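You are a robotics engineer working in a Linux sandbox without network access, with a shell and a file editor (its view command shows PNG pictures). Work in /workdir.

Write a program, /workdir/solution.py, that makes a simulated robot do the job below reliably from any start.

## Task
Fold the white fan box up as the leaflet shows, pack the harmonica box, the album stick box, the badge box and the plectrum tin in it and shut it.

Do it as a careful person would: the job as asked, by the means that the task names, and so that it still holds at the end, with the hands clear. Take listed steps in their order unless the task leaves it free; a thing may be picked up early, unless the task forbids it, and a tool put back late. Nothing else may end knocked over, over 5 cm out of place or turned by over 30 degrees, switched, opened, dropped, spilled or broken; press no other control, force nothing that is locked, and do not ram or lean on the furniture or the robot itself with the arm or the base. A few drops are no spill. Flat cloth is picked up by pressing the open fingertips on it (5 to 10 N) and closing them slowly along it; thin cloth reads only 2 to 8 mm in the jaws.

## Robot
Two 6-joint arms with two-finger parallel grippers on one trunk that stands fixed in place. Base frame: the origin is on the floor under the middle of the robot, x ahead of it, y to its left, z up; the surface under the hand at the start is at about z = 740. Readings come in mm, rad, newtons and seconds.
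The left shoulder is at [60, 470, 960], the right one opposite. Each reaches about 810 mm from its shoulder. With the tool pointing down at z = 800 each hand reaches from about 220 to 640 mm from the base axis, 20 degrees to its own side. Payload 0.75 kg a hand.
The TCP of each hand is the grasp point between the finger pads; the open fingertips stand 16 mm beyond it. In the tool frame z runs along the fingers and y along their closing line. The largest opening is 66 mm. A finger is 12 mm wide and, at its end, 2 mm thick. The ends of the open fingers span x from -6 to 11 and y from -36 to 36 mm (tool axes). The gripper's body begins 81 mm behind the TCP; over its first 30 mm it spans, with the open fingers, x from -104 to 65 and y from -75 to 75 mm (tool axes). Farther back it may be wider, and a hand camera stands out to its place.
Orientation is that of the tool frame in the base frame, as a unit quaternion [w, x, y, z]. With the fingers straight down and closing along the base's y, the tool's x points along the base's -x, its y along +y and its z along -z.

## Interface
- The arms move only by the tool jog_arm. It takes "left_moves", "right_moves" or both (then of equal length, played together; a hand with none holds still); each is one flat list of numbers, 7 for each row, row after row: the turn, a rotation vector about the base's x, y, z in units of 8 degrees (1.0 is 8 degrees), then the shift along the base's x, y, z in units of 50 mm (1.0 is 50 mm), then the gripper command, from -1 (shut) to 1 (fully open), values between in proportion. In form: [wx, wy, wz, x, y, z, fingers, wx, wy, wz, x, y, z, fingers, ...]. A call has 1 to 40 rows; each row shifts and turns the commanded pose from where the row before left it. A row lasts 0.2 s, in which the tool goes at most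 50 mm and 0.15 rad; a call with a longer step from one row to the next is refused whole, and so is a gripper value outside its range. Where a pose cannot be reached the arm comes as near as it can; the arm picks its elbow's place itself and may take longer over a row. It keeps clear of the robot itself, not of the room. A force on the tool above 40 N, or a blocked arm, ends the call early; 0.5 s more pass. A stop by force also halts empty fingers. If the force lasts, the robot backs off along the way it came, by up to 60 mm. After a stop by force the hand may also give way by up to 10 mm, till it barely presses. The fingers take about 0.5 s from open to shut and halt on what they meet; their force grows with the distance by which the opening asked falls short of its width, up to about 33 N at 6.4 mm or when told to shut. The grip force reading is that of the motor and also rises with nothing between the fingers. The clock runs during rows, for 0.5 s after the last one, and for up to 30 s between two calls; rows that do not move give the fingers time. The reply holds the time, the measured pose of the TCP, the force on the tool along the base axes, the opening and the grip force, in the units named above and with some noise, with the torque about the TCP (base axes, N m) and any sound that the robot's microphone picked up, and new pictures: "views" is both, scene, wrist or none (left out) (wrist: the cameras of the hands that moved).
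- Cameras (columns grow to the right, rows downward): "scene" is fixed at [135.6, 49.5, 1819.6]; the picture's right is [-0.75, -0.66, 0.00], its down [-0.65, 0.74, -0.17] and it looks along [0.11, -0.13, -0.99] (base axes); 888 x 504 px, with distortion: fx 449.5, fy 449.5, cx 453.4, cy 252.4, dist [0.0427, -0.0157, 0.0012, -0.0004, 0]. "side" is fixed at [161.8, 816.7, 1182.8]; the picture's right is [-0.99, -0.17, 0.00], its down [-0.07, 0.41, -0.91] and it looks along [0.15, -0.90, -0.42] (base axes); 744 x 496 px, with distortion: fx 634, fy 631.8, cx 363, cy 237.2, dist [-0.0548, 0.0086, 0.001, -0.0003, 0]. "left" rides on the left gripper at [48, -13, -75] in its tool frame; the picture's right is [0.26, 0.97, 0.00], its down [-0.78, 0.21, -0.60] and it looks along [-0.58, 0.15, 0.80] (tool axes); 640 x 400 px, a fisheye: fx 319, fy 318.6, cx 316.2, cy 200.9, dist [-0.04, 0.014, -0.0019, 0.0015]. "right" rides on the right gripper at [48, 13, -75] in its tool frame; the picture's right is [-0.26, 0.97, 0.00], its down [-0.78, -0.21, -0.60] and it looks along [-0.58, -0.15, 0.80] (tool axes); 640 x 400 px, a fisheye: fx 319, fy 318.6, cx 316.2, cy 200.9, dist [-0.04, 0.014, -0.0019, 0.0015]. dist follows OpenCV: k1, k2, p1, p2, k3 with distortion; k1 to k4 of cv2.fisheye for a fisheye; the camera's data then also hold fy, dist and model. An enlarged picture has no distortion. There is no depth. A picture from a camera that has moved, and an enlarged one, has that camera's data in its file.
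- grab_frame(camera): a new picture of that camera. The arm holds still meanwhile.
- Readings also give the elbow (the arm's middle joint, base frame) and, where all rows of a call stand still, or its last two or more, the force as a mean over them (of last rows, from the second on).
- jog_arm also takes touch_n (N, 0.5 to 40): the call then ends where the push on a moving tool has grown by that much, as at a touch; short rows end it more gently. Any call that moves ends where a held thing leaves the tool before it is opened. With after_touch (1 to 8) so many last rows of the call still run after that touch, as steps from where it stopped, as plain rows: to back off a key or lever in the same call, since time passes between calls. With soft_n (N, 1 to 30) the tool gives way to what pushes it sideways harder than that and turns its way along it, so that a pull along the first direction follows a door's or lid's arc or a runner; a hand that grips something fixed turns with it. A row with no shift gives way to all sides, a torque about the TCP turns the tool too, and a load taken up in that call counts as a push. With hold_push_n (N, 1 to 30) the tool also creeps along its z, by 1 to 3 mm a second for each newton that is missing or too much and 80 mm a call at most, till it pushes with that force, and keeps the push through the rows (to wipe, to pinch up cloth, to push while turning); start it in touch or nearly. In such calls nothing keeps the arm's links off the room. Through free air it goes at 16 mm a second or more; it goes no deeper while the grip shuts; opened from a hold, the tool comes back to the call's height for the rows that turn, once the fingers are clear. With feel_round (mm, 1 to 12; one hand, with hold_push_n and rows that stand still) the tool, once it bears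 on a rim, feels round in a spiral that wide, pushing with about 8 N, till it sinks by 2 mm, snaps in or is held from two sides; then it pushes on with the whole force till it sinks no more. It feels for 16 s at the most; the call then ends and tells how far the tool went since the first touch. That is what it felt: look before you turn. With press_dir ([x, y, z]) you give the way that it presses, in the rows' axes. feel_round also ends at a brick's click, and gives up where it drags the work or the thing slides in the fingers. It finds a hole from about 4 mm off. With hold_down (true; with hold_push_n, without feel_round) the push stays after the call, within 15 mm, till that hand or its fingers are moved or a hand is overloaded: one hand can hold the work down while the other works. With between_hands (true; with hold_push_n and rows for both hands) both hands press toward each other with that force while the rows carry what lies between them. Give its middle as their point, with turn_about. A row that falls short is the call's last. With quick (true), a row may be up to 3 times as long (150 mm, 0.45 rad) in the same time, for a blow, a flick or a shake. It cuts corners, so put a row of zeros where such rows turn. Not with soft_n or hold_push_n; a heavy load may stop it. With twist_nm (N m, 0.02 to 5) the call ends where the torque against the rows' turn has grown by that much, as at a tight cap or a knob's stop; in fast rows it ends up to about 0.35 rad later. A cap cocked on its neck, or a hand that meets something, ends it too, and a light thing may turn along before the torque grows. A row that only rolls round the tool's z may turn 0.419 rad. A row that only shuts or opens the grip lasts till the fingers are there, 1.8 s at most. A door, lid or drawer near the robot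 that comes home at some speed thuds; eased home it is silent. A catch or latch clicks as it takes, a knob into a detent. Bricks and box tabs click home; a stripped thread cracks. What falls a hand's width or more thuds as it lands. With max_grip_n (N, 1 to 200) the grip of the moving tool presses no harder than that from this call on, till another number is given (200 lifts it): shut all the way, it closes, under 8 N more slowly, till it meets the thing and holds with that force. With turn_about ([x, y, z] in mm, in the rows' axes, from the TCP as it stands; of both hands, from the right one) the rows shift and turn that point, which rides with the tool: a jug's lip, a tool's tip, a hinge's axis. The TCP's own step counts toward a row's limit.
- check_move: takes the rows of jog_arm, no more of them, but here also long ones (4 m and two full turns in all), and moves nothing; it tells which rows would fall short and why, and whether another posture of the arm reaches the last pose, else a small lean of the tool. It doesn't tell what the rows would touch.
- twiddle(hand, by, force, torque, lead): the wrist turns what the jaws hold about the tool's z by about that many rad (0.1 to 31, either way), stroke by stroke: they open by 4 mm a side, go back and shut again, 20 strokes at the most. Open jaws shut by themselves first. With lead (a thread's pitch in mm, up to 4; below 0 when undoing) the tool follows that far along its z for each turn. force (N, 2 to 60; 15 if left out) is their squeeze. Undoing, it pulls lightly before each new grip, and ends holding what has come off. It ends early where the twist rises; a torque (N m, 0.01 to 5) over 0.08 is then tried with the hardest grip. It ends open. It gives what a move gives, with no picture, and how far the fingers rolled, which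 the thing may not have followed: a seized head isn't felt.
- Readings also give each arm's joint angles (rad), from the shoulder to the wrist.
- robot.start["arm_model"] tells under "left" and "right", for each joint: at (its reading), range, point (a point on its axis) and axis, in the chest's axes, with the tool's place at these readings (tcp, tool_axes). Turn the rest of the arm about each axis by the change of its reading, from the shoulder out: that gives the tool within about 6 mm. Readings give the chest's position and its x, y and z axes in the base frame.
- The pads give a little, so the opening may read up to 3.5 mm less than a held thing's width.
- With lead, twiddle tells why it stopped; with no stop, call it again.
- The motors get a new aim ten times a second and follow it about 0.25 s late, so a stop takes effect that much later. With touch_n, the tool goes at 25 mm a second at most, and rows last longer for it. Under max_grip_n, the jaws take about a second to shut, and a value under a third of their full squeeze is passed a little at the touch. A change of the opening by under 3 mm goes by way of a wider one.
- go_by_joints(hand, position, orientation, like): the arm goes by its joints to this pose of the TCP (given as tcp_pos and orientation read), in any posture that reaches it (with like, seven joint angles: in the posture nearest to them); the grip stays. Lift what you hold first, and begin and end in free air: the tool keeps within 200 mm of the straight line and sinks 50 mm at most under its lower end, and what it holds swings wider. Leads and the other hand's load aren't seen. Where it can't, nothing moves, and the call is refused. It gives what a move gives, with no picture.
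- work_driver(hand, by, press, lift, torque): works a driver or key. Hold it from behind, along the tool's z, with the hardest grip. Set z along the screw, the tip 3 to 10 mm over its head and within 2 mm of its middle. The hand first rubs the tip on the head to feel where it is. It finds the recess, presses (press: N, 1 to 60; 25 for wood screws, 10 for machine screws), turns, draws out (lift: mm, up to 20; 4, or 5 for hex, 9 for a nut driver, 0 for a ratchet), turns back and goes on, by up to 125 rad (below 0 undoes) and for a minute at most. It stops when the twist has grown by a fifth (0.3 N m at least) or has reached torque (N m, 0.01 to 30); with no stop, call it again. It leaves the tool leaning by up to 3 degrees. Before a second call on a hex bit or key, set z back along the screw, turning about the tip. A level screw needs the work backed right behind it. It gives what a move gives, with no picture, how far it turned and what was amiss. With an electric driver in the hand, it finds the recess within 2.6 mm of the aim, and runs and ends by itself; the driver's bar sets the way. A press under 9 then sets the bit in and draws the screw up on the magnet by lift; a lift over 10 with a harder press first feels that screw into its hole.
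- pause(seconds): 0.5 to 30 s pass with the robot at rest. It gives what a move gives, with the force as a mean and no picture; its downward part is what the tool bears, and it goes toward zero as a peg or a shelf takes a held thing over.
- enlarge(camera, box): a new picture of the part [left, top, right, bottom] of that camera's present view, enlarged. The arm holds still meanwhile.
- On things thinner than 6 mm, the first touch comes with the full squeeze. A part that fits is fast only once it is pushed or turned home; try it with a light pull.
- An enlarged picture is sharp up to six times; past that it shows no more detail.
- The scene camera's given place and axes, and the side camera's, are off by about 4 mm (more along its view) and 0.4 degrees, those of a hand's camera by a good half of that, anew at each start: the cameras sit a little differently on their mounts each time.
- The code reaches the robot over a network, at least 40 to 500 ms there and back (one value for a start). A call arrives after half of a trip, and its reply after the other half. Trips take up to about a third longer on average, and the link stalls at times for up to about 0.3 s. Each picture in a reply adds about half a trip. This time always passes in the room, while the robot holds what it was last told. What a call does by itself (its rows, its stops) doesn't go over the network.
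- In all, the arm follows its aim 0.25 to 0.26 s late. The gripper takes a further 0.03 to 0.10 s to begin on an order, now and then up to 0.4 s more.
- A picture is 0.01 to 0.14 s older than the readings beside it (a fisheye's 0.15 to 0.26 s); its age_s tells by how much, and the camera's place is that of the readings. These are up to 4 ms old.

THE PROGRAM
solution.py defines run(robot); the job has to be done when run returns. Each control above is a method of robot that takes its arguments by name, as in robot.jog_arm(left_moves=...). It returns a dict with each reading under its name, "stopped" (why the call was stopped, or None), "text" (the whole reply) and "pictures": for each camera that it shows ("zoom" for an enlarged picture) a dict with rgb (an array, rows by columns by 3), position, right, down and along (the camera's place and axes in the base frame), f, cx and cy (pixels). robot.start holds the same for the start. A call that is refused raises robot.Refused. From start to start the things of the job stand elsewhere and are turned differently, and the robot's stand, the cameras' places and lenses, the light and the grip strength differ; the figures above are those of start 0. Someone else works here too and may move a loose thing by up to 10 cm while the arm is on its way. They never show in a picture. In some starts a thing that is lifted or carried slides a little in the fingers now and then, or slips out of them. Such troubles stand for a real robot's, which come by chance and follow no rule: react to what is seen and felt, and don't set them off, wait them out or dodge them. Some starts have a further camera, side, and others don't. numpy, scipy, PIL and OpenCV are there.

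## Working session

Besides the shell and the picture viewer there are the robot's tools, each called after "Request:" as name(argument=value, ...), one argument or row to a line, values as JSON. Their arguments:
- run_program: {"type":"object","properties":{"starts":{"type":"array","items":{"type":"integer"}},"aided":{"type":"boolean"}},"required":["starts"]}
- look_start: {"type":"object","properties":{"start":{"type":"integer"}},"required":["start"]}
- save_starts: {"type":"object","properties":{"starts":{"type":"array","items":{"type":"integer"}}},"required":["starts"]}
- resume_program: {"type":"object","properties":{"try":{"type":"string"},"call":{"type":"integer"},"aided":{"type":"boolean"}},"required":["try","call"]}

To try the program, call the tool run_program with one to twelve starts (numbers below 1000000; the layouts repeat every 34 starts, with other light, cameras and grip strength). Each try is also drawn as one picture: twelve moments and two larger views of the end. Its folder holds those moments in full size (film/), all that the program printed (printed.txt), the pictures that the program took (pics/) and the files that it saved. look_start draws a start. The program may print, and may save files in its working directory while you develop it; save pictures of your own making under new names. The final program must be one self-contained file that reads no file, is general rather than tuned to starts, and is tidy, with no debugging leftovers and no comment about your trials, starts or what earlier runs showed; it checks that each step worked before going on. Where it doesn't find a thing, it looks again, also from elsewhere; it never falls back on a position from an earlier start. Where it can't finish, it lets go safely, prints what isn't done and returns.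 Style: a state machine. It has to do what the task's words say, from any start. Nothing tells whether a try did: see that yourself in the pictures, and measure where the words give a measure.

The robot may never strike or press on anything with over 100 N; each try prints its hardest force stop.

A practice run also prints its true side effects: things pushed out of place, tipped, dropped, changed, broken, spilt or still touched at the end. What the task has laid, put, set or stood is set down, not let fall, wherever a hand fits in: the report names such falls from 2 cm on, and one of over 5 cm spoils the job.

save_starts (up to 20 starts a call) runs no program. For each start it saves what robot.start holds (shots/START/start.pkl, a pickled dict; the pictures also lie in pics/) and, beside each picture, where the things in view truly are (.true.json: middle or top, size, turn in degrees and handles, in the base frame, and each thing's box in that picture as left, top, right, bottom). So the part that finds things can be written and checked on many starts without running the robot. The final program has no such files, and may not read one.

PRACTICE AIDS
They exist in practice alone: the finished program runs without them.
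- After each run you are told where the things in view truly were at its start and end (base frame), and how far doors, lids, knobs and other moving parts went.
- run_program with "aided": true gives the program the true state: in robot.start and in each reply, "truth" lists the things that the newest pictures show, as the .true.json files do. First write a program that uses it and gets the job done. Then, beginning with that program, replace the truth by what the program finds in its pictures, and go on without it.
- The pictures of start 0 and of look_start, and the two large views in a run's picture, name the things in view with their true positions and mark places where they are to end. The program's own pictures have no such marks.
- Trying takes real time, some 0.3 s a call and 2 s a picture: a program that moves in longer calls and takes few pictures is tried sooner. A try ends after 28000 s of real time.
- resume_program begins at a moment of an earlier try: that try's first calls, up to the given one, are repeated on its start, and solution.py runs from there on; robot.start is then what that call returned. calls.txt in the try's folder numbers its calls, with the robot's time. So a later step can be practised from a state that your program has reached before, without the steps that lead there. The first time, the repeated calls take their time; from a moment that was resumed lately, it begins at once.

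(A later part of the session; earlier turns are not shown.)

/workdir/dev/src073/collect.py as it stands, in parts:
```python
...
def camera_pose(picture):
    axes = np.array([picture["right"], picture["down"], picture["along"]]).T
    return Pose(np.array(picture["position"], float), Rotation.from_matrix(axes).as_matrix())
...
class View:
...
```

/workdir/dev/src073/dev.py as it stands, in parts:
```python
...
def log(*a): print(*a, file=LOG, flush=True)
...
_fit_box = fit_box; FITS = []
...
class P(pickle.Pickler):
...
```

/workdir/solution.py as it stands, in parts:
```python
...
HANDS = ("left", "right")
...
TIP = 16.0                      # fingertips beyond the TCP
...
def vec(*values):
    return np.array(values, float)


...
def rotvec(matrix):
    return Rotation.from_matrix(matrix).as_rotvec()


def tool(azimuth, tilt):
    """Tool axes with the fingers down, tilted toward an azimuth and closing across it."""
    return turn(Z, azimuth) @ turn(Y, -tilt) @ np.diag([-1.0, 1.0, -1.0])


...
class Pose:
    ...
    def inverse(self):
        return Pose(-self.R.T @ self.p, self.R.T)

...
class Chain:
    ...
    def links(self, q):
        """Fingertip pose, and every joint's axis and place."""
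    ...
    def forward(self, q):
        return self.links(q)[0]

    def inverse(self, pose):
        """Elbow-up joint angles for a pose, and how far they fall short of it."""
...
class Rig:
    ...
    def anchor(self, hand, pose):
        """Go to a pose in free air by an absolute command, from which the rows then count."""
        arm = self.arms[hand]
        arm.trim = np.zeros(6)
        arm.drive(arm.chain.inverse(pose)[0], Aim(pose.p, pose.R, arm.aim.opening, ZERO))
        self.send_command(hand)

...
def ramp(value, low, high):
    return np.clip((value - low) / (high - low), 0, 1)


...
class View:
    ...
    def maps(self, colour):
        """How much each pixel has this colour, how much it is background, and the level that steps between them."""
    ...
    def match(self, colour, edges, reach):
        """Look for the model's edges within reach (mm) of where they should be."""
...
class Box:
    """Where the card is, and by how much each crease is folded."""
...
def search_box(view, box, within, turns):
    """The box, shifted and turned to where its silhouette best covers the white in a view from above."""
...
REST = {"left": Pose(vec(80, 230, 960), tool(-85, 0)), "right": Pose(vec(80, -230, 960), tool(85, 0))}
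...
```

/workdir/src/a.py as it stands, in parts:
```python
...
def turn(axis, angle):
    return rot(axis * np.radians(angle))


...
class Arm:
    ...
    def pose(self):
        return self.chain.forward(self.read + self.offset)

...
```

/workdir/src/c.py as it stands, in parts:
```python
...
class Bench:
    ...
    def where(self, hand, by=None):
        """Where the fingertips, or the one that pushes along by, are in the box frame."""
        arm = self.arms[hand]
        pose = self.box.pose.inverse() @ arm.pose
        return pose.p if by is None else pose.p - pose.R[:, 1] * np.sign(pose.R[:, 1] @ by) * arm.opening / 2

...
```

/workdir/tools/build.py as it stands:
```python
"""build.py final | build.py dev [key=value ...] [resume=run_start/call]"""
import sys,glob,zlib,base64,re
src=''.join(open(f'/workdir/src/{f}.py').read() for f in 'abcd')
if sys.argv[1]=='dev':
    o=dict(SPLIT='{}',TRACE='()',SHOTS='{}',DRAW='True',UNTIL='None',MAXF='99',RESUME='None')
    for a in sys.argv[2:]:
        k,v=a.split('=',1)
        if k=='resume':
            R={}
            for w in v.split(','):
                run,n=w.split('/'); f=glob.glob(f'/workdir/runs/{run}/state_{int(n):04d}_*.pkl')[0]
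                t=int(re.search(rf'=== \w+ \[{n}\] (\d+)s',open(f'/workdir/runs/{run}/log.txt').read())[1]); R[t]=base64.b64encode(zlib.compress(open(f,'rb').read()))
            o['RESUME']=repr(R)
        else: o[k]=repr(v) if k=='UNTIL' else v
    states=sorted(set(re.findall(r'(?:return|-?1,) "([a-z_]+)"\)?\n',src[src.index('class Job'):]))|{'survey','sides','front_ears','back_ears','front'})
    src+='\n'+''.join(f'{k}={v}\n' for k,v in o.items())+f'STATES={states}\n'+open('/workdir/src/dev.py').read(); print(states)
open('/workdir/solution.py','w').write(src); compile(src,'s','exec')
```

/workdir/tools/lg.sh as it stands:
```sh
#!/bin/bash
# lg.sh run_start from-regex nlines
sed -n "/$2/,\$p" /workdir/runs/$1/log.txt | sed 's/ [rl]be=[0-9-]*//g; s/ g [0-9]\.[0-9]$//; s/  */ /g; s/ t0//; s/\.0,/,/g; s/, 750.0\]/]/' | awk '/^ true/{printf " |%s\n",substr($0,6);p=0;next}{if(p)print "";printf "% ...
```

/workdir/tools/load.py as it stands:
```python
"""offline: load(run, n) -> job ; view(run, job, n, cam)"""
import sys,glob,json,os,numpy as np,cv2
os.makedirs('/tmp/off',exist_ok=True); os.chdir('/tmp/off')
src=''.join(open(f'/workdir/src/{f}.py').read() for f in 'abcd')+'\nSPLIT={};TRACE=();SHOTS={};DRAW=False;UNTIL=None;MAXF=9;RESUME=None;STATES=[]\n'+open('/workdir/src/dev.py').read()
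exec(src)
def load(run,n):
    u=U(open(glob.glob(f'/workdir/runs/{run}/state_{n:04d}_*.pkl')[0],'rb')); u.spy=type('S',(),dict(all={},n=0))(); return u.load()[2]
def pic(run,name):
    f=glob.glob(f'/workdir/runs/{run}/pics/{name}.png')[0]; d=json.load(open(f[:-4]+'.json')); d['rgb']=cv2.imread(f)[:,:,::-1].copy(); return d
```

```bash
cd /workdir; mkdir -p dev/src075; cp src/*.py dev/src075/; tools/lg.sh 075_start67 '=== pack' 24 330; grep choose_parking runs/075_start67/log.txt
```

```text
=== pack [236] 490s
[237] look [403.4 -96.7] -0.2 back=12 flap=50 232/0.61 233/0.61 cpu 0.3 | [396, -93] 0.0 llw=90 lfe=90 ls=89 lf=50 wt=82 fw=90 iw=98
 find harmonica box 22 [535.5 257.2 759.8] yaw 89 tilt [-0.7 1.3] | true [527, 261, 760.0] -90.0 0
 find album stick box 18 [ 545.6 -391.1 757.8] yaw 84 tilt [-0.5 -0.8] | true [541, -389, 758.0] 84.0 0
 find badge box 18 [ 274.6 -382.6 757.9] yaw 146 tilt [ 0.1 -0.1] | true [269, -382, 758.0] -34.0 0
 find plectrum tin 18 [281.3 219.7 758.2] yaw 0 tilt [-0.2 -1.4] | true [272, 222, 758.0] -108.0 0
 find plectrum tin 18 [281.3 219.7 758.2] yaw 0 tilt [-0.2 -1.4] | true [272, 222, 758.0] -108.0 0
[243] 498s pick:1411 l [-221.6 336.2 116.2] err [-0.2 0. 0.6] F [0.3 0.2 2. ] w 65.9
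[245] 500s pick:1413 l [-185.3 290.1 88.5] err [ 0.5 -1.1 -0.9] F [0. 2.2 1.5] w 65.9
 sight plectrum tin 18 [278.1 220.1 758.2] yaw 90 tilt [-0.2 -0.2] | true [272, 222, 758.0] -108.0 0
 STOP None ["left hand out of reach, approached as far as the arm can: row 16 (row 16: the arm would meet the robot's body; short by 3.0 mm and 0.087 rad)"]
[247] 505s pick:1426 l [-189.4 342.1 76.1] err [-69.9 17.3 43.7] F [ 2.8 0.5 -1.1] w 65.5
FAULT a hand fell short of its aim
 STOP None ["left hand out of reach, approached as far as the arm can: row 1 (row 1: the arm would meet the robot's body; short by 13.0 mm and 0.122 rad)"]
[248] 505s recover:1613 l [-189.4 342.1 76.2] err [ -4.1 5.4 -24. ] F [ 2.9 0.1 -1.6] w 65.5
 STOP None ["left hand out of reach, approached as far as the arm can: row 1 (row 1: the arm would meet the robot's body; short by 35.0 mm and 0.035 rad)"]
[249] 506s recover:1613 l [-189.4 342.1 76.2] err [ -4.1 5.4 -24.1] F [ 1. -0.7 -1.6] w 65.5
 STOP None ["left hand out of reach, approached as far as the arm can: row 1 (row 1: the arm would meet the robot's body; short by 36.0 mm and 0.035 rad)"]
[250] 507s recover:1613 l [-189.4 342.1 76.2] err [ -4.1 5.4 -24.1] F [ 2.5 -0.5 -1.2] w 65.5
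 STOP None ["left hand out of reach, approached as far as the arm can: row 1 (row 1: the arm would meet the robot's body; short by 36.0 mm and 0.035 rad)"]
[251] 508s recover:1613 l [-189.4 342.2 76.2] err [ -4.1 5.5 -24.1] F [ 2.5 1.2 -1.6] w 65.5
 STOP None ["left hand out of reach, approached as far as the arm can: row 1 (row 1: the arm would meet the robot's body; short by 36.0 mm and 0.035 rad)"]
[252] 509s recover:1613 l [-189.4 342.2 76.2] err [ -4.1 5.4 -24.1] F [ 2.3 -0.8 -1.9] w 65.5
 STOP None ["left hand out of reach, approached as far as the arm can: row 1 (row 1: the arm would meet the robot's body; short by 36.0 mm and 0.035 rad)"]
   choose_parking harmonica box 22 [536.1 258.1 760.3] yaw 90 tilt [0. 0.] | true [437.0, 259.0, 760.0] 109.0 0
```

```bash
cd /workdir; tools/lg.sh 075_start36 '=== pack' 400 170 | grep -v 'retire\|find album\|find badge\|find plec\|recover\|^ load' | head -70
```

```text
=== pack [264] 538s
[265] look [401.2 -97.2] 0.7 back=8 flap=32 213/0.63 216/0.63 cpu 0.3 | [401, -95] 1.0 llw=89 ls=89 lfe=90 lf=49 wt=87 fw=89 iw=92 rfe=90
 find harmonica box 22 [496. 243.7 759.8] yaw 3 tilt [ 1.4 -0.2] | true [494, 246, 760.0] 3.0 0
 find harmonica box 22 [496. 243.7 759.8] yaw 3 tilt [ 1.4 -0.2] | true [494, 246, 760.0] 3.0 0
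[271] 545s pick:1411 l [ 56.7 391.7 110.8] err [-2.2 -0.7 -1.4] F [-0.2 -0.1 0.6] w 65.8
[273] 546s pick:1413 l [ 67. 336.3 85.5] err [ 0.5 -1.5 -1.5] F [-2.1 1.9 0. ] w 65.8
 sight harmonica box 22 [496.6 244.9 759. ] yaw 3 tilt [0.3 0.3] | true [494, 246, 760.0] 3.0 0
[275] 549s pick:1426 l [ 96.7 342.5 35.3] err [1.6 1.7 1.8] F [ 0. -0.7 1.8] w 54.4
[276] 550s pick:1427 l [101.4 341.2 7.2] err [0.2 0.4 1. ] F [-2.7 0.8 1.3] w 54.4
[277] 552s pick:1430 l [102.6 340.7 7. ] err [ 1.4 -0.2 0.9] F [-1.6 1.3 1.3] w 31.4 g 21.0
[278] 553s pick:1436 l [ 97.3 342.1 17.8] err [-0.6 1.3 -3. ] F [ 3.5 -1.2 -2.6] w 31.4 g 20.4
[279] 558s carry:1465 l [ 3. 43.7 71. ] err [-4.2 -1.1 -2.6] F [ 1.1 -1.6 0.5] w 31.4 g 20.9
[280] look [401.3 -97.1] 0.7 back=7 flap=28 184/0.64 176/0.57 cpu 0.3 | [401, -95] 1.0 bw=15 ls=89 wt=87 rs=89 iw=92 fw=89 lfe=90 rfe=90
[282] 560s put:1473 l [ 3.3 43.4 30.7] err [-3.8 -1. 1. ] F [ 0.8 -1.9 -1. ] w 31.4 g 20.6
[283] 562s put:1474 l [ 6.1 45.7 14.1] err [-0.9 1.4 -0.1] F [-3.6 4.4 3.7] w 31.4 g 21.0
[284] 565s let_go:1485 l [ 6.8 44.5 86.8] err [-0.2 0.1 -2.3] F [-0.1 -0.2 -1.7] w 38.7
 find harmonica box 22 [405.6 -52. 760. ] yaw 0 tilt [ 0.4 -0.2] | true [405, -52, 763.0] 1.0 0
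=== pack [287] 570s
[288] look [401.4 -97.2] 0.7 back=7 flap=27 213/0.60 206/0.52 cpu 0.3 | [401, -95] 1.0 llw=89 ls=89 lfe=90 lf=49 wt=87 fw=89 iw=92 rfe=90
 find harmonica box 22 [405.6 -51.9 760. ] yaw 0 tilt [ 0.4 -0.2] | true [405, -52, 763.0] 1.0 0
[294] 577s pick:1411 r [ 159.2 -305. 107.3] err [-1.8 -3.7 -3.3] F [0.3 0.1 1.1] w 64.1
[296] 579s pick:1413 r [ 163.4 -355.2 82.8] err [-4.4 0.8 -3.1] F [-4.1 0.3 0.1] w 64.1
 sight album stick box 18 [ 591.6 -449.1 758.1] yaw 8 tilt [ 0.2 -0.3] | true [593, -449, 758.0] -171.0 0
[298] 581s pick:1426 r [ 190.9 -351.5 35.4] err [4.7 2.7 1.3] F [0.2 0.2 1.3] w 51.9
[299] 582s pick:1427 r [ 186.3 -354.3 6.7] err [ 0.3 -0.3 0.6] F [-2.5 0.5 0.9] w 51.9
[300] 584s pick:1430 r [ 185.9 -354.1 6. ] err [-0.2 -0.1 -0.1] F [-3.2 -0.4 1.7] w 28.7 g 20.3
[301] 585s pick:1436 r [ 187.5 -354.4 22.8] err [ 1.4 -0.3 1.7] F [-0.7 0.1 -1.7] w 28.7 g 19.9
[302] 590s carry:1465 r [ -3.8 -11. 67.8] err [0.2 2.1 0.9] F [-0.2 1.2 -0.5] w 28.7 g 19.8
[303] look [401.3 -92.6] 0.6 back=6 flap=44 154/0.62 156/0.60 cpu 0.3 | [401, -95] 1.0 wt=87 iw=92 fw=89 lfe=90 rfe=90 ls=89 rs=89
[305] 592s put:1473 r [ -4.6 -18.8 27.7] err [-1.8 1.2 2.4] F [0.5 0.5 1.7] w 28.7 g 20.5
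[306] 594s put:1474 r [ -4.1 -18.6 9. ] err [-1.2 1.4 -0.8] F [0.7 0. 1.8] w 28.7 g 20.3
[307] 597s let_go:1485 r [ -3. -17.9 84.6] err [-0.1 2.1 0.6] F [-0.1 0.2 -1.4] w 36.9
=== pack [310] 600s
[311] look [401.4 -88.7] 0.6 back=7 flap=53 204/0.54 202/0.54 cpu 0.3 | [401, -95] 1.0 llw=89 ls=89 lfe=90 lf=49 wt=87 fw=89 iw=92 rfe=90
 find harmonica box 22 [405.6 -51.9 760. ] yaw 0 tilt [ 0.4 -0.3] | true [405, -52, 763.0] 1.0 0
 find harmonica box 22 [405.6 -51.9 760. ] yaw 0 tilt [ 0.4 -0.3] | true [405, -52, 763.0] 1.0 0
[317] 607s pick:1411 l [-57.1 92.1 113.7] err [-0.6 0.7 0.1] F [-0.6 -0.3 1.1] w 65.7
[319] 608s pick:1413 l [-46.1 38.1 87.2] err [-1. 1.6 -1.1] F [-3.2 5.6 0.7] w 65.7
 sight harmonica box 22 [406.1 -52.3 762.2] yaw 0 tilt [-0.2 -0.1] | true [405, -52, 763.0] 1.0 0
[321] 611s pick:1426 l [-4.3 35.5 35.2] err [-0.7 -1. -0.7] F [ 0.7 -1.1 1.1] w 54.0
[322] 612s pick:1427 l [ 7.4 29.6 23.3] err [-0.9 -6.8 12.8] F [-5.6 7.7 9.7] w 53.1
FAULT the fingers do not get round the harmonica box
=== pack [327] 621s
[328] look [402. -89.3] 0.7 back=7 flap=54 207/0.52 205/0.52 cpu 0.3 | [402, -96] 1.0 llw=89 ls=89 lfe=90 lf=49 wt=87 fw=89 iw=92 rfe=90
 find harmonica box 22 [406.1 -52.5 760. ] yaw 0 tilt [ 0.4 -0.4] | true [405, -53, 763.0] 1.0 0
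 find harmonica box 22 [406.1 -52.5 760. ] yaw 0 tilt [ 0.4 -0.4] | true [405, -53, 763.0] 1.0 0
[334] 627s pick:1411 l [-53.3 91.5 109.6] err [ 3. 0.2 -4.1] F [ 0.4 -1. 2.2] w 65.7
[336] 629s pick:1413 l [-46.4 39.3 88.9] err [-1.3 2.8 0.6] F [-2.2 4.9 0.6] w 65.7
 sight harmonica box 22 [405.8 -52.7 762.5] yaw 0 tilt [-0. -0.] | true [405, -53, 763.0] 1.0 0
[338] 631s pick:1426 l [-5.7 34. 38.9] err [-1.3 -2.6 2.8] F [ 0.9 -2.1 0.7] w 54.2
[339] 633s pick:1427 l [ 5.8 30.8 23.2] err [-1.8 -5.8 12.4] F [-5.9 8. 9.1] w 53.1
FAULT the fingers do not get round the harmonica box
=== pack [344] 641s
[345] look [402.9 -91.7] 0.8 back=7 flap=54 204/0.52 204/0.52 cpu 0.4 | [403, -98] 1.0 llw=89 ls=89 lfe=90 lf=49 wt=87 fw=89 iw=92 rfe=90
 find harmonica box 22 [406.9 -54.5 760. ] yaw 1 tilt [ 0.4 -0.3] | true [406, -54, 763.0] 1.0 0
 find harmonica box 22 [406.9 -54.5 760. ] yaw 1 tilt [ 0.4 -0.3] | true [406, -54, 763.0] 1.0 0
[351] 648s pick:1411 l [-57.9 91.9 113.4] err [-1.5 -0. -0.2] F [ 0.6 -0.2 1.7] w 66.0
[353] 650s pick:1413 l [-46.7 35.7 86.8] err [-1.5 -1.3 -1.6] F [-1.6 6.3 0.5] w 66.0
 sight harmonica box 22 [407. -55.1 762.2] yaw 0 tilt [-0.2 0.5] | true [406, -54, 763.0] 1.0 0
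[355] 652s pick:1426 l [-4. 39.5 35.2] err [ 0.1 2.7 -0.7] F [ 0.4 -0.2 0.7] w 53.9
[356] 654s pick:1427 l [ 8.5 35.5 12.1] err [ 0.7 -1. 1.6] F [-4. 6.6 2.1] w 54.2
[357] 656s pick:1430 l [10.4 35.1 12. ] err [ 2.5 -1.4 1.5] F [-2.1 2.6 2.2] w 31.2 g 21.6
[358] 657s pick:1436 l [ 0.8 38. 21.8] err [-0.6 1.4 -2.2] F [ 3.1 -6.3 -2.2] w 31.2 g 21.8
[359] 660s carry:1465 l [12.9 45. 69.1] err [ 3.1 1.4 -1.7] F [ 0.6 -1.8 2.2] w 31.2 g 21.8
[360] look [403. -92.] 1.0 back=9 flap=56 180/0.58 180/0.58 cpu 0.3 | [403, -98] 1.0 bw=16 rs=89 ls=89 wt=87 iw=92 fw=89 rfe=90
[362] 662s put:1473 l [10.8 33.7 57.2] err [ 1.3 -11.3 29.9] F [-3.1 3.3 17.8] w 31.3 g 22.0
FAULT the left hand is not where it was sent
[363] 663s put_back:1626 l [11.5 32.7 56.8] err [ 2. -12.3 29.5] F [-1.2 2.1 17.7] w 31.2 g 21.4
 choose_parking harmonica box 22 [514.3 249.7 760.2] yaw -0 tilt [0. 0.] | true [409, -46, 820.0] 1.0 1
[364] 668s carry:1465 l [122.6 339.3 69.8] err [ 0. -0. 1.3] F [ 1.2 -1.2 0. ] w 31.2 g 21.8
```

```bash
cd /workdir; python3 tools/build.py dev >/dev/null; cat >> solution.py <<'E'

def HOOK(J):
    rig = J.rig; rng = np.random.default_rng(0); data = []
    for h in HANDS: rig.anchor(h, REST[h])
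    def chk(hand, poses):
        arm = rig.arms[hand]; before = arm.chain.forward(arm.command); rows = []
        for after in poses:
            shift = after.p - before.p - TIP * (after.R - before.R)[:, 2]
            rows += [*(rotvec(after.R @ before.R.T) / np.radians(8)), *(shift / 50), 1]; before = after
        return rig.robot.r.check_move(**{hand + '_moves': rows})['text']
    while len(data) < 700:
        hand = 'left' if rng.random() < 0.7 else 'right'; s = 1 if hand == 'left' else -1; arm = rig.arms[hand]
        R = tool(rng.uniform(-180, 180), rng.uniform(10, 48) if s > 0 else rng.uniform(-12, 14))
        p = vec(rng.uniform(190, 330), s * rng.uniform(150, 480), rng.choice([757, 757, 800, 860]))
        safe = Pose(vec(400, s * 250, 920), R); q, sh = arm.chain.inverse(safe); q2, sh2 = arm.chain.inverse(Pose(p, R))
        if sh > 1 or sh2 > 1 or abs(q - q2).max() > 2.5: continue
        way = [arm.chain.forward(arm.command + (q - arm.command) * t) for t in np.linspace(0, 1, 7)[1:]]
        way += [arm.chain.forward(q + (q2 - q) * t) for t in (0.33, 0.66, 1)]
        try: t = chk(hand, way)
        except Exception as e: continue
        data.append((hand, p, R, q2, arm.chain.links(q2)[2], t))
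    pickle.dump(data, open('body.pkl', 'wb'))
E
```

```text
(no output)
```

Request:
run_program(
  starts=[67],
  aided=true,
)

```text
start 67: the program ran to its end; ended at 121 s after 702 calls; force stops 0; side effects: none; picture: runs/076_start67/film.png
truly, at the start (base frame, mm): white fan box middle [412.0, -129.0, 750.0], turned 0.0 degrees; harmonica box middle [437.0, 259.0, 760.0], turned 109.0 degrees; white fan box inside top [412.0, -127.0, 752.0], turned 0.0 degrees; album stick box middle [541.0, -389.0, 758.0], turned 84.0 degrees; badge box middle [269.0, -382.0, 758.0], turned -34.0 degrees; plectrum tin middle [272.0, 222.0, 758.0], turned -108.0 degrees; white fan box left lid wing middle [308.0, 64.0, 750.0], turned to 0.0 degrees (shut 90.0, open 0.0); white fan box left back ear middle [298.0, -32.0, 750.0], turned to 0.0 degrees (shut 90.0, open 0.0); white fan box lid middle [412.0, 61.0, 750.0], turned to 0.0 degrees (shut 90.0, open 0.0); white fan box back wall middle [412.0, -31.0, 750.0], turned to -0.0 degrees (shut 90.0, open 0.0); packing project board middle [397.0, -70.0, 744.0], turned -90.0 degrees; white fan box lid flap middle [412.0, 148.0, 750.0], turned to 0.0 degrees (shut 90.0, open 0.0); white fan box inner wall middle [412.0, -283.0, 750.0], turned to -0.0 degrees (shut 90.0, open 0.0); white fan box wall top middle [412.0, -255.0, 750.0], turned to -0.0 degrees (shut 90.0, open 0.0); white fan box left side middle [297.0, -129.0, 750.0], turned to 0.0 degrees (shut 90.0, open 0.0); white fan box right lid wing middle [516.0, 64.0, 750.0], turned to 0.0 degrees (shut 90.0, open 0.0)
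truly, at the end (base frame, mm): white fan box middle [412.0, -129.0, 750.0], turned 0.0 degrees; harmonica box middle [437.0, 259.0, 760.0], turned 109.0 degrees; white fan box inside top [412.0, -127.0, 752.0], turned 0.0 degrees; album stick box middle [541.0, -389.0, 758.0], turned 84.0 degrees; badge box middle [269.0, -382.0, 758.0], turned -34.0 degrees; plectrum tin middle [272.0, 222.0, 758.0], turned -108.0 degrees; white fan box left front ear middle [297.0, -226.0, 750.0], turned to -0.0 degrees (shut 90.0, open 0.0); white fan box left side middle [297.0, -129.0, 750.0], turned to 0.0 degrees (shut 90.0, open 0.0); white fan box left lid wing middle [308.0, 64.0, 750.0], turned to 0.0 degrees (shut 90.0, open 0.0); white fan box left back ear middle [298.0, -32.0, 750.0], turned to 0.0 degrees (shut 90.0, open 0.0); white fan box front wall middle [412.0, -226.0, 750.0], turned to -0.0 degrees (shut 90.0, open 0.0); white fan box wall top middle [412.0, -255.0, 750.0], turned to -0.0 degrees (shut 90.0, open 0.0); white fan box inner wall middle [412.0, -283.0, 750.0], turned to -0.0 degrees (shut 90.0, open 0.0); white fan box lid flap middle [412.0, 148.0, 750.0], turned to 0.0 degrees (shut 90.0, open 0.0); packing project board middle [397.0, -70.0, 744.0], turned -90.0 degrees; white fan box lid middle [412.0, 61.0, 750.0], turned to 0.0 degrees (shut 90.0, open 0.0)
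truly, parts that move: white fan box left lid wing turns from 90 (shut) to 0 (open) degrees: 0 at the start, 0 to 0 on the way, 0 at the end; white fan box left back ear turns from 90 (shut) to 0 (open) degrees: 0 at the start, 0 to 0 on the way, 0 at the end; white fan box lid turns from 90 (shut) to 0 (open) degrees: 0 at the start, 0 to 0 on the way, 0 at the end; white fan box back wall turns from 90 (shut) to 0 (open) degrees: -0 at the start, -0 to -0 on the way, -0 at the end; white fan box lid flap turns from 90 (shut) to 0 (open) degrees: 0 at the start, 0 to 0 on the way, 0 at the end; white fan box inner wall turns from 90 (shut) to 0 (open) degrees: -0 at the start, -0 to -0 on the way, -0 at the end; white fan box wall top turns from 90 (shut) to 0 (open) degrees: -0 at the start, -0 to -0 on the way, -0 at the end; white fan box left side turns from 90 (shut) to 0 (open) degrees: 0 at the start, 0 to 0 on the way, 0 at the end
```

View /workdir/runs/075_start36/look0311.jpg

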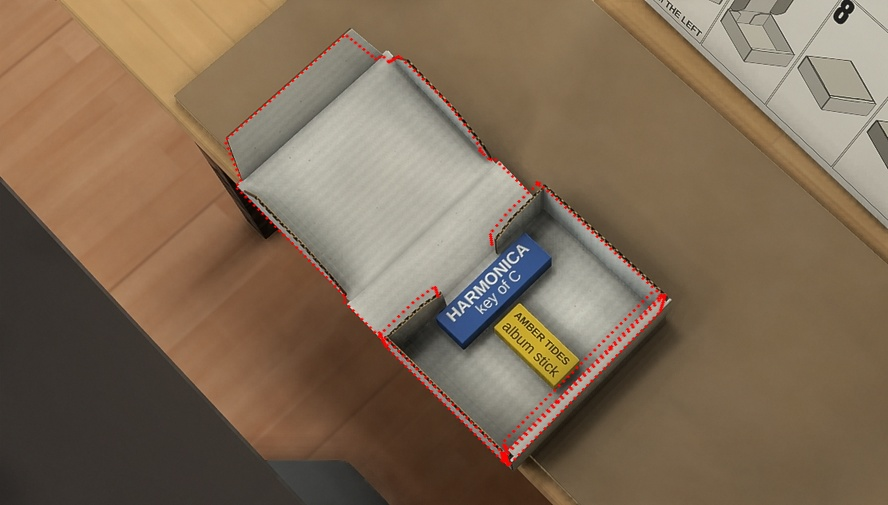

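```bash
cd /workdir; cat > tools/looks.py <<'E'
"""offline looks: items(run) -> (n, state, job, view, true xy+offset, yaw)"""
exec(open('/workdir/tools/load.py').read())
def items(run, states):
    d=f'/workdir/runs/{run}'
    calls=[int(l.split()[0]) for l in open(d+'/calls.txt') if 'enlarge' in l]
    zs=sorted(glob.glob(d+'/pics/*_zoom.png'),key=lambda f:int(os.path.basename(f).split('_')[0]))
    if len(calls)!=len(zs): print('mismatch',run,len(calls),len(zs)); return
    zoom={n:os.path.basename(f)[:-4] for n,f in zip(calls,zs)}
    L=open(d+'/log.txt').read().splitlines(); st=None; off=None; J=None
    for i,l in enumerate(L):
        m=re.match(r'=== (\w+) \[(\d+)\]',l)
        if m: st,sn,J=m[1],int(m[2]),None
        m=re.match(r'\[(\d+)\] look \[ *([-\d.]+) +([-\d.]+) *\] ([-\d.]+)',l)
        t=m and re.match(r' +true \[([-\d.]+), ([-\d.]+), [\d.]+\] ([-\d.]+)',L[i+1])
        if not t: continue
        n=int(m[1]); mine_=vec(float(m[2]),float(m[3])); true=vec(float(t[1]),float(t[2]))
        if st in('sides','front_ears'): off=mine_-true
        if st in states and n in zoom and off is not None:
            J=J or load(run,sn); p=pic(run,zoom[n])
            yield n,st,J,View(p,J.rig.scene_fix@camera_pose(p),J.rig.white['scene']),true+off,float(t[3]),mine_,L[i+1]
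E
cat > /tmp/t.py <<'E'
exec(open('/workdir/tools/looks.py').read())
for d in sorted(glob.glob('/workdir/runs/07[35]_*')):
    run=os.path.basename(d); out={}
    for n,st,J,v,true,yaw,got,line in items(run,('roll','lock','tuck','wings','back','pack','shut')):
        out.setdefault(st,[]).append((got-true))
    print(run,' '.join(f"{k}:{np.min(v,0)[1]:.0f}..{np.max(v,0)[1]:.0f}/x{np.abs(v).max(0)[0]:.0f}" for k,v in out.items()))
E
python3 /tmp/t.py
cat > /tmp/b.py <<'E'
exec(open('/workdir/tools/load.py').read())
D=pickle.load(open('/workdir/runs/076_start67/body.pkl','rb'))
from collections import Counter
c=Counter(); S=[]
for hand,p,R,q,pts,t in D:
    body='body' in t; c[re.sub(r'[-\d.]+','#',t)[:90]]+=1
    if body or 'would fall short' not in t: S.append((hand,Pose(p,R),pts,body,t))
for k,v in c.most_common(8): print(v,k)
pickle.dump([(h,P_.p,P_.R,pts,b,t) for h,P_,pts,b,t in S],open('/tmp/body.pkl','wb'))
y=np.array([s[3] for s in S]); print(len(S),y.sum())
rail=np.array([s[1]([(x,yy,-97) for x in(-20,20) for yy in(-75,75)])[:,0].min() for s in S])
wr=np.array([s[2][4][0] for s in S]); print('wrist depth',S[0][1].inverse()(S[0][2][3:]))
for lim in (170,180,187): print('rail',lim,'missed',(y&(rail>=lim)).sum(),'false',(~y&(rail<lim)).sum())
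for s,r,w in zip(S,rail,wr):
    if s[3] and r>=177: print(s[0][0],s[1].p,'z',s[1].R[:,2]*100,'rail',round(r),'wrist',s[2][4],'j4',s[2][3],re.search(r'row [\d, ]+',s[4])[0])
E
python3 /tmp/b.py | head -60
```

```text
073_start34 roll:0..1/x0 lock:0..0/x1 tuck:-0..1/x1 wings:-0..1/x1 back:-2..0/x0 pack:-2..-1/x1 shut:-2..-2/x1
073_start36 roll:-0..1/x2 lock:-0..-0/x0 tuck:-0..-0/x0 wings:-1..0/x1 back:-2..8/x1 pack:-2..-2/x1
073_start37 roll:-1..-0/x1 lock:-1..-1/x0 tuck:-1..-0/x0 wings:-1..-0/x1 back:-2..-1/x0 pack:-2..-2/x0 shut:-2..-2/x0
073_start38 roll:1..1/x1 lock:1..1/x1 tuck:-0..0/x0 wings:-0..0/x1 back:-2..0/x1 pack:-1..1/x0 shut:-1..-1/x0
073_start41 roll:0..0/x0 lock:0..0/x0 tuck:-0..0/x0 wings:-1..0/x1 back:-2..-1/x1 pack:-2..-2/x1
073_start43 roll:0..1/x1 lock:1..1/x1 tuck:0..0/x0 wings:0..1/x1 back:-1..-1/x0 pack:-2..-1/x0 shut:-1..-1/x1
073_start45 roll:-0..0/x1 lock:0..0/x1 tuck:0..0/x1 wings:-2..0/x1 back:-1..-0/x1 pack:-2..-0/x1 shut:-2..-2/x1
073_start48 roll:0..0/x1 lock:0..0/x1 tuck:-0..0/x1 wings:-1..0/x1 back:-2..-2/x2 pack:-2..-2/x2 shut:-2..-1/x2
073_start49 roll:-1..0/x1 lock:-1..-0/x1
073_start50 roll:0..1/x1 lock:1..1/x1 tuck:0..0/x1 wings:-1..1/x1 back:-1..-0/x1 pack:-2..-1/x2 shut:-1..16/x2
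073_start60 roll:-0..-0/x1 lock:-0..-0/x1 tuck:-0..-0/x0 wings:-1..0/x1 back:-1..-0/x1 pack:-1..-1/x2 shut:-1..-1/x2
073_start67 roll:-0..0/x0 lock:0..0/x0 tuck:-0..-0/x1 wings:-1..0/x1 back:-2..-1/x1 pack:-2..-2/x0 shut:-2..-1/x0
075_start10 roll:-0..0/x1 lock:0..0/x0 tuck:-0..-0/x1 wings:-1..-0/x1 back:-2..-0/x1 pack:-2..-2/x1 shut:-2..-2/x1
075_start16 roll:-0..-0/x1 lock:-0..-0/x0 tuck:-1..-0/x0 wings:-2..0/x1 back:-3..-1/x1 pack:-3..-2/x1 shut:-3..-2/x1
075_start17 roll:-0..0/x1 lock:-0..-0/x0 tuck:-1..-0/x1 wings:-2..0/x1 back:-2..-0/x0 pack:-2..-2/x1 shut:-2..-1/x1
075_start28 roll:-0..0/x0 lock:0..0/x1 tuck:-0..0/x1 wings:-1..0/x1 back:-2..-0/x1 pack:-2..-1/x0 shut:-2..-2/x1
075_start29 roll:-0..0/x1 lock:0..0/x1 tuck:-0..0/x1 wings:-0..0/x2 back:-1..-0/x1 pack:-1..-1/x1 shut:-1..-1/x1
075_start36 roll:0..0/x1 lock:0..0/x1 tuck:-0..-0/x1 wings:-1..0/x1 back:-2..-0/x1 pack:-2..7/x2 shut:6..7/x2
075_start41 roll:-0..0/x1 lock:-0..-0/x1 tuck:-1..0/x1 wings:-1..-0/x1 back:-2..-2/x1 pack:-2..-1/x1 shut:-2..-2/x1
075_start44 roll:-0..0/x0 lock:-1..-1/x0 tuck:-1..0/x0 wings:-1..0/x0 back:-2..-1/x0 pack:-2..-2/x1 shut:-2..-2/x1
075_start45 roll:0..0/x1 lock:-0..-0/x1 tuck:-0..0/x1 wings:-2..0/x1 back:-2..-0/x2 pack:-2..-2/x1 shut:-2..-2/x1
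075_start49 roll:-0..0/x1 lock:-0..-0/x2 tuck:-0..-0/x2 wings:-1..-0/x1 back:-2..-1/x1 pack:-2..0/x1 shut:-2..-2/x1
075_start50 roll:-1..-1/x1 lock:-1..-1/x1 tuck:-1..-0/x1 wings:-1..-0/x1 back:-1..-0/x2 pack:-2..-1/x1 shut:-2..-1/x1
075_start67 roll:-0..0/x1 lock:0..0/x1 tuck:-1..-0/x1 wings:-1..-0/x1 back:-2..-1/x1 pack:-2..-2/x1
532 every row is in reach
109 left hand would fall short: row # (row #: the arm would meet the robot's body; short by # 
57 right hand would fall short: row # (row #: the arm would meet the robot's body; short by #
2 left hand would fall short: row #, # (row #: the arm would meet the robot's body; short by
700 168
wrist depth [[  -6.7  -53.  -300.3]
 [  -0.1    0.  -215.8]
 [   0.    -0.  -111. ]]
rail 170 missed 20 false 65
rail 180 missed 12 false 98
rail 187 missed 9 false 121
l [272.1 190.5 757. ] z [ 39.6 -19.1 -89.8] rail 185 wrist [186.6 231.7 950.8] j4 [ 168.   266.8 1042.6] row 9 
r [ 245.3 -410.7  757. ] z [  -1.7   -1.9 -100. ] rail 178 wrist [ 248.9 -406.7  972.7] j4 [ 214.5 -418.2 1065.9] row 9 
r [ 248.7 -475.9  757. ] z [ 21.3   9.4 -97.3] rail 180 wrist [ 203.  -496.1  966.8] j4 [ 178.6 -491.7 1063.8] row 9 
l [299.7 308.7 757. ] z [ 67.6  28.3 -68.1] rail 193 wrist [154.  247.7 904. ] j4 [ 147.3  263.4 1002.5] row 9 
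l [284.9 266.3 800. ] z [ 67.5  -3.6 -73.7] rail 201 wrist [139.3 274.  959. ] j4 [ 127.2  303.7 1053.8] row 9 
r [ 196.3 -247.6  757. ] z [-19.1   3.7 -98.1] rail 181 wrist [ 237.5 -255.7  968.6] j4 [ 207.5 -291.9 1056.9] row 9 
l [251.5 271.8 757. ] z [ 46.5   0.1 -88.5] rail 189 wrist [151.4 271.5 948.1] j4 [ 139.4  297.5 1044. ] row 9 
r [ 242.6 -357.6  757. ] z [ 17.2  -2.3 -98.5] rail 196 wrist [ 205.5 -352.6  969.5] j4 [ 179.9 -373.2 1064. ] row 9 
l [244.1 267.4 757. ] z [ 28.6  -0.3 -95.8] rail 196 wrist [182.4 268.1 963.8] j4 [ 162.6  300.9 1056.2] row 9 
l [261.  168.2 757. ] z [ 35.1  10.4 -93. ] rail 188 wrist [185.3 145.8 957.8] j4 [ 165.2  197.8 1040.9] row 9 
l [236.4 406.6 757. ] z [-18.3   0.9 -98.3] rail 231 wrist [275.9 404.6 969.1] j4 [ 238.8  415.9 1061.3] row 9 
r [ 282.7 -464.8  757. ] z [ 16.4  -4.3 -98.6] rail 229 wrist [ 247.3 -455.4  969.6] j4 [ 214.3 -457.9 1064. ] row 9 
l [233.3 215.5 757. ] z [ 18.6   0.2 -98.3] rail 195 wrist [193.3 215.  969. ] j4 [ 170.7  258.2 1056.4] row 9 
```

```bash
cd /workdir; cat > /tmp/b2.py <<'E'
import pickle,numpy as np
from scipy.optimize import differential_evolution as de
S=pickle.load(open('/tmp/body.pkl','rb')); P=np.array([s[1] for s in S]); R=np.array([s[2] for s in S]); y=np.array([s[4] for s in S]); W=np.array([s[3] for s in S])
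def pts(q): return P[:,None]+np.einsum('nij,kj->nki',R,np.array(q,float))
def clear(x):
    a=pts([(xx,yy,x[2]) for xx in(-x[0],x[0]) for yy in(-x[1],x[1])]+[(x[3],yy,x[5]) for yy in(-x[4],x[4])]+[(x[8],0,x[9])])
    # body: wall at x[6] up to height x[7]
    return np.maximum(a[...,0]-x[6],a[...,2]-x[7]).min(1)
def f(x):
    c=clear(x); return (3*y/(1+np.exp(-c/2))+(~y)/(1+np.exp(c/2))).sum()
r=de(f,[(0,50),(20,90),(-150,-60),(20,110),(0,50),(-160,-50),(120,200),(780,1100),(-110,110),(-260,-10)],seed=1,maxiter=250,popsize=20,tol=1e-4)
np.set_printoptions(precision=0,suppress=True); c=clear(r.x); print(r.x,r.fun,'missed',(y&(c>0)).sum(),'false',(~y&(c<0)).sum())
for i in np.where(y&(c>0))[0]: print(S[i][0],P[i],R[i][:,0]*100,R[i][:,2]*100,round(c[i]))
print('by height',[(z,int(y[P[:,2]==z].sum()),int((P[:,2]==z).sum())) for z in (757,800,860)])
E
python3 /tmp/b2.py
cat > /tmp/t.py <<'E'
exec(open('/workdir/tools/looks.py').read())
import itertools
rng=np.random.default_rng(0)
src_maps=View.maps
for run in ('075_start36','073_start36','075_start50','075_start67','075_start29'):
  I=list(items(run,('pack',)))[:40:3]
  for name,lock,low in (('free',0,0),('lock',1,0),('free low',0,1),('lock low',1,1)):
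    E=[];Sh=[]
    for n,st,J,v,true,yaw,got,line in I:
        v.cache={}
        if low:
            i,o,l=v.maps('white'); rgb=cv2.GaussianBlur(v.picture['rgb'].astype(np.float32),(0,0),0.7)/v.white; r,g,b=np.moveaxis(np.log(rgb+8),-1,0)
            v.cache['white'][0]=np.ascontiguousarray(ramp(r-b,0.22,0.12)*ramp(rgb.min(2),62,88),np.float32)
        for dy in (-8,0,8):
            box=Box(Pose(vec(true[0],true[1]+dy,J.box.pose.p[2]),turn(Z,yaw)),{**J.box.angles,'back':15,'flap':48})
            cr=[] if lock else ['back','flap']
            fits=[_fit_box(v,g,cr) for g in (box,search_box(v,box,45,range(-8,8,3)))]
            b,c,s=max(fits,key=lambda f:f[1]*f[2]); E.append(b.pose.p[:2]-true); Sh.append(s)
    E=np.array(E); print(run,name,len(E),'y',E[:,1].min().round(1),np.median(E[:,1]).round(1),E[:,1].max().round(1),'x',abs(E[:,0]).max().round(1),'share',np.round(np.min(Sh),2),np.round(np.median(Sh),2))
E
timeout 550 python3 /tmp/t.py
```

```text
[   0.   51.  -60.   26.   44. -119.  194.  884.  -84. -112.] 48.35289350599298 missed 5 false 24
left [196. 474. 860.] [-80.  46. -40.] [ 34. -20. -92.] 31
left [209. 420. 860.] [-60. -78. -18.] [ 11.  14. -98.] 35
left [209. 471. 860.] [-75.  48. -46.] [ 39. -25. -89.] 29
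right [ 191. -409.  860.] [-64.  77.  -2.] [   1.   -2. -100.] 36
left [213. 423. 860.] [-83. -24. -50.] [ 48.  14. -87.] 28
by height [(757, 109, 331), (800, 54, 184), (860, 5, 185)]
075_start36 free 27 y -2.8 -2.3 6.5 x 1.4 share 0.51 0.6
075_start36 lock 27 y -2.7 -1.0 -0.0 x 1.2 share 0.44 0.54
075_start36 free low 27 y -2.8 -2.2 6.5 x 1.5 share 0.48 0.55
075_start36 lock low 27 y -2.7 -0.7 -0.0 x 1.3 share 0.41 0.48
073_start36 free 12 y -2.0 -1.9 -1.9 x 0.8 share 0.61 0.62
073_start36 lock 12 y -2.4 -2.1 -2.1 x 0.9 share 0.56 0.57
073_start36 free low 12 y -2.0 -1.9 -1.9 x 0.8 share 0.61 0.62
073_start36 lock low 12 y -2.3 -2.1 -2.1 x 0.9 share 0.55 0.56
075_start50 free 12 y -2.5 -1.5 -1.4 x 1.5 share 0.6 0.6
075_start50 lock 12 y -2.1 -1.2 -1.1 x 1.5 share 0.59 0.6
075_start50 free low 12 y -2.1 -1.5 -1.4 x 1.3 share 0.62 0.62
075_start50 lock low 12 y -2.1 -1.2 -1.1 x 1.3 share 0.6 0.61
075_start67 free 3 y -2.4 -2.4 -2.4 x 0.7 share 0.61 0.61
075_start67 lock 3 y -2.0 -2.0 -2.0 x 0.6 share 0.63 0.63
075_start67 free low 3 y -2.4 -2.4 -2.4 x 0.3 share 0.64 0.65
075_start67 lock low 3 y -2.2 -2.2 -2.2 x 0.3 share 0.63 0.63
075_start29 free 12 y -1.0 -0.9 -0.8 x 1.1 share 0.64 0.65
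075_start29 lock 12 y -0.8 -0.8 -0.7 x 0.9 share 0.62 0.63
075_start29 free low 12 y -1.1 -0.9 -0.8 x 1.0 share 0.64 0.65
075_start29 lock low 12 y -0.8 -0.8 -0.7 x 0.9 share 0.62 0.63
```

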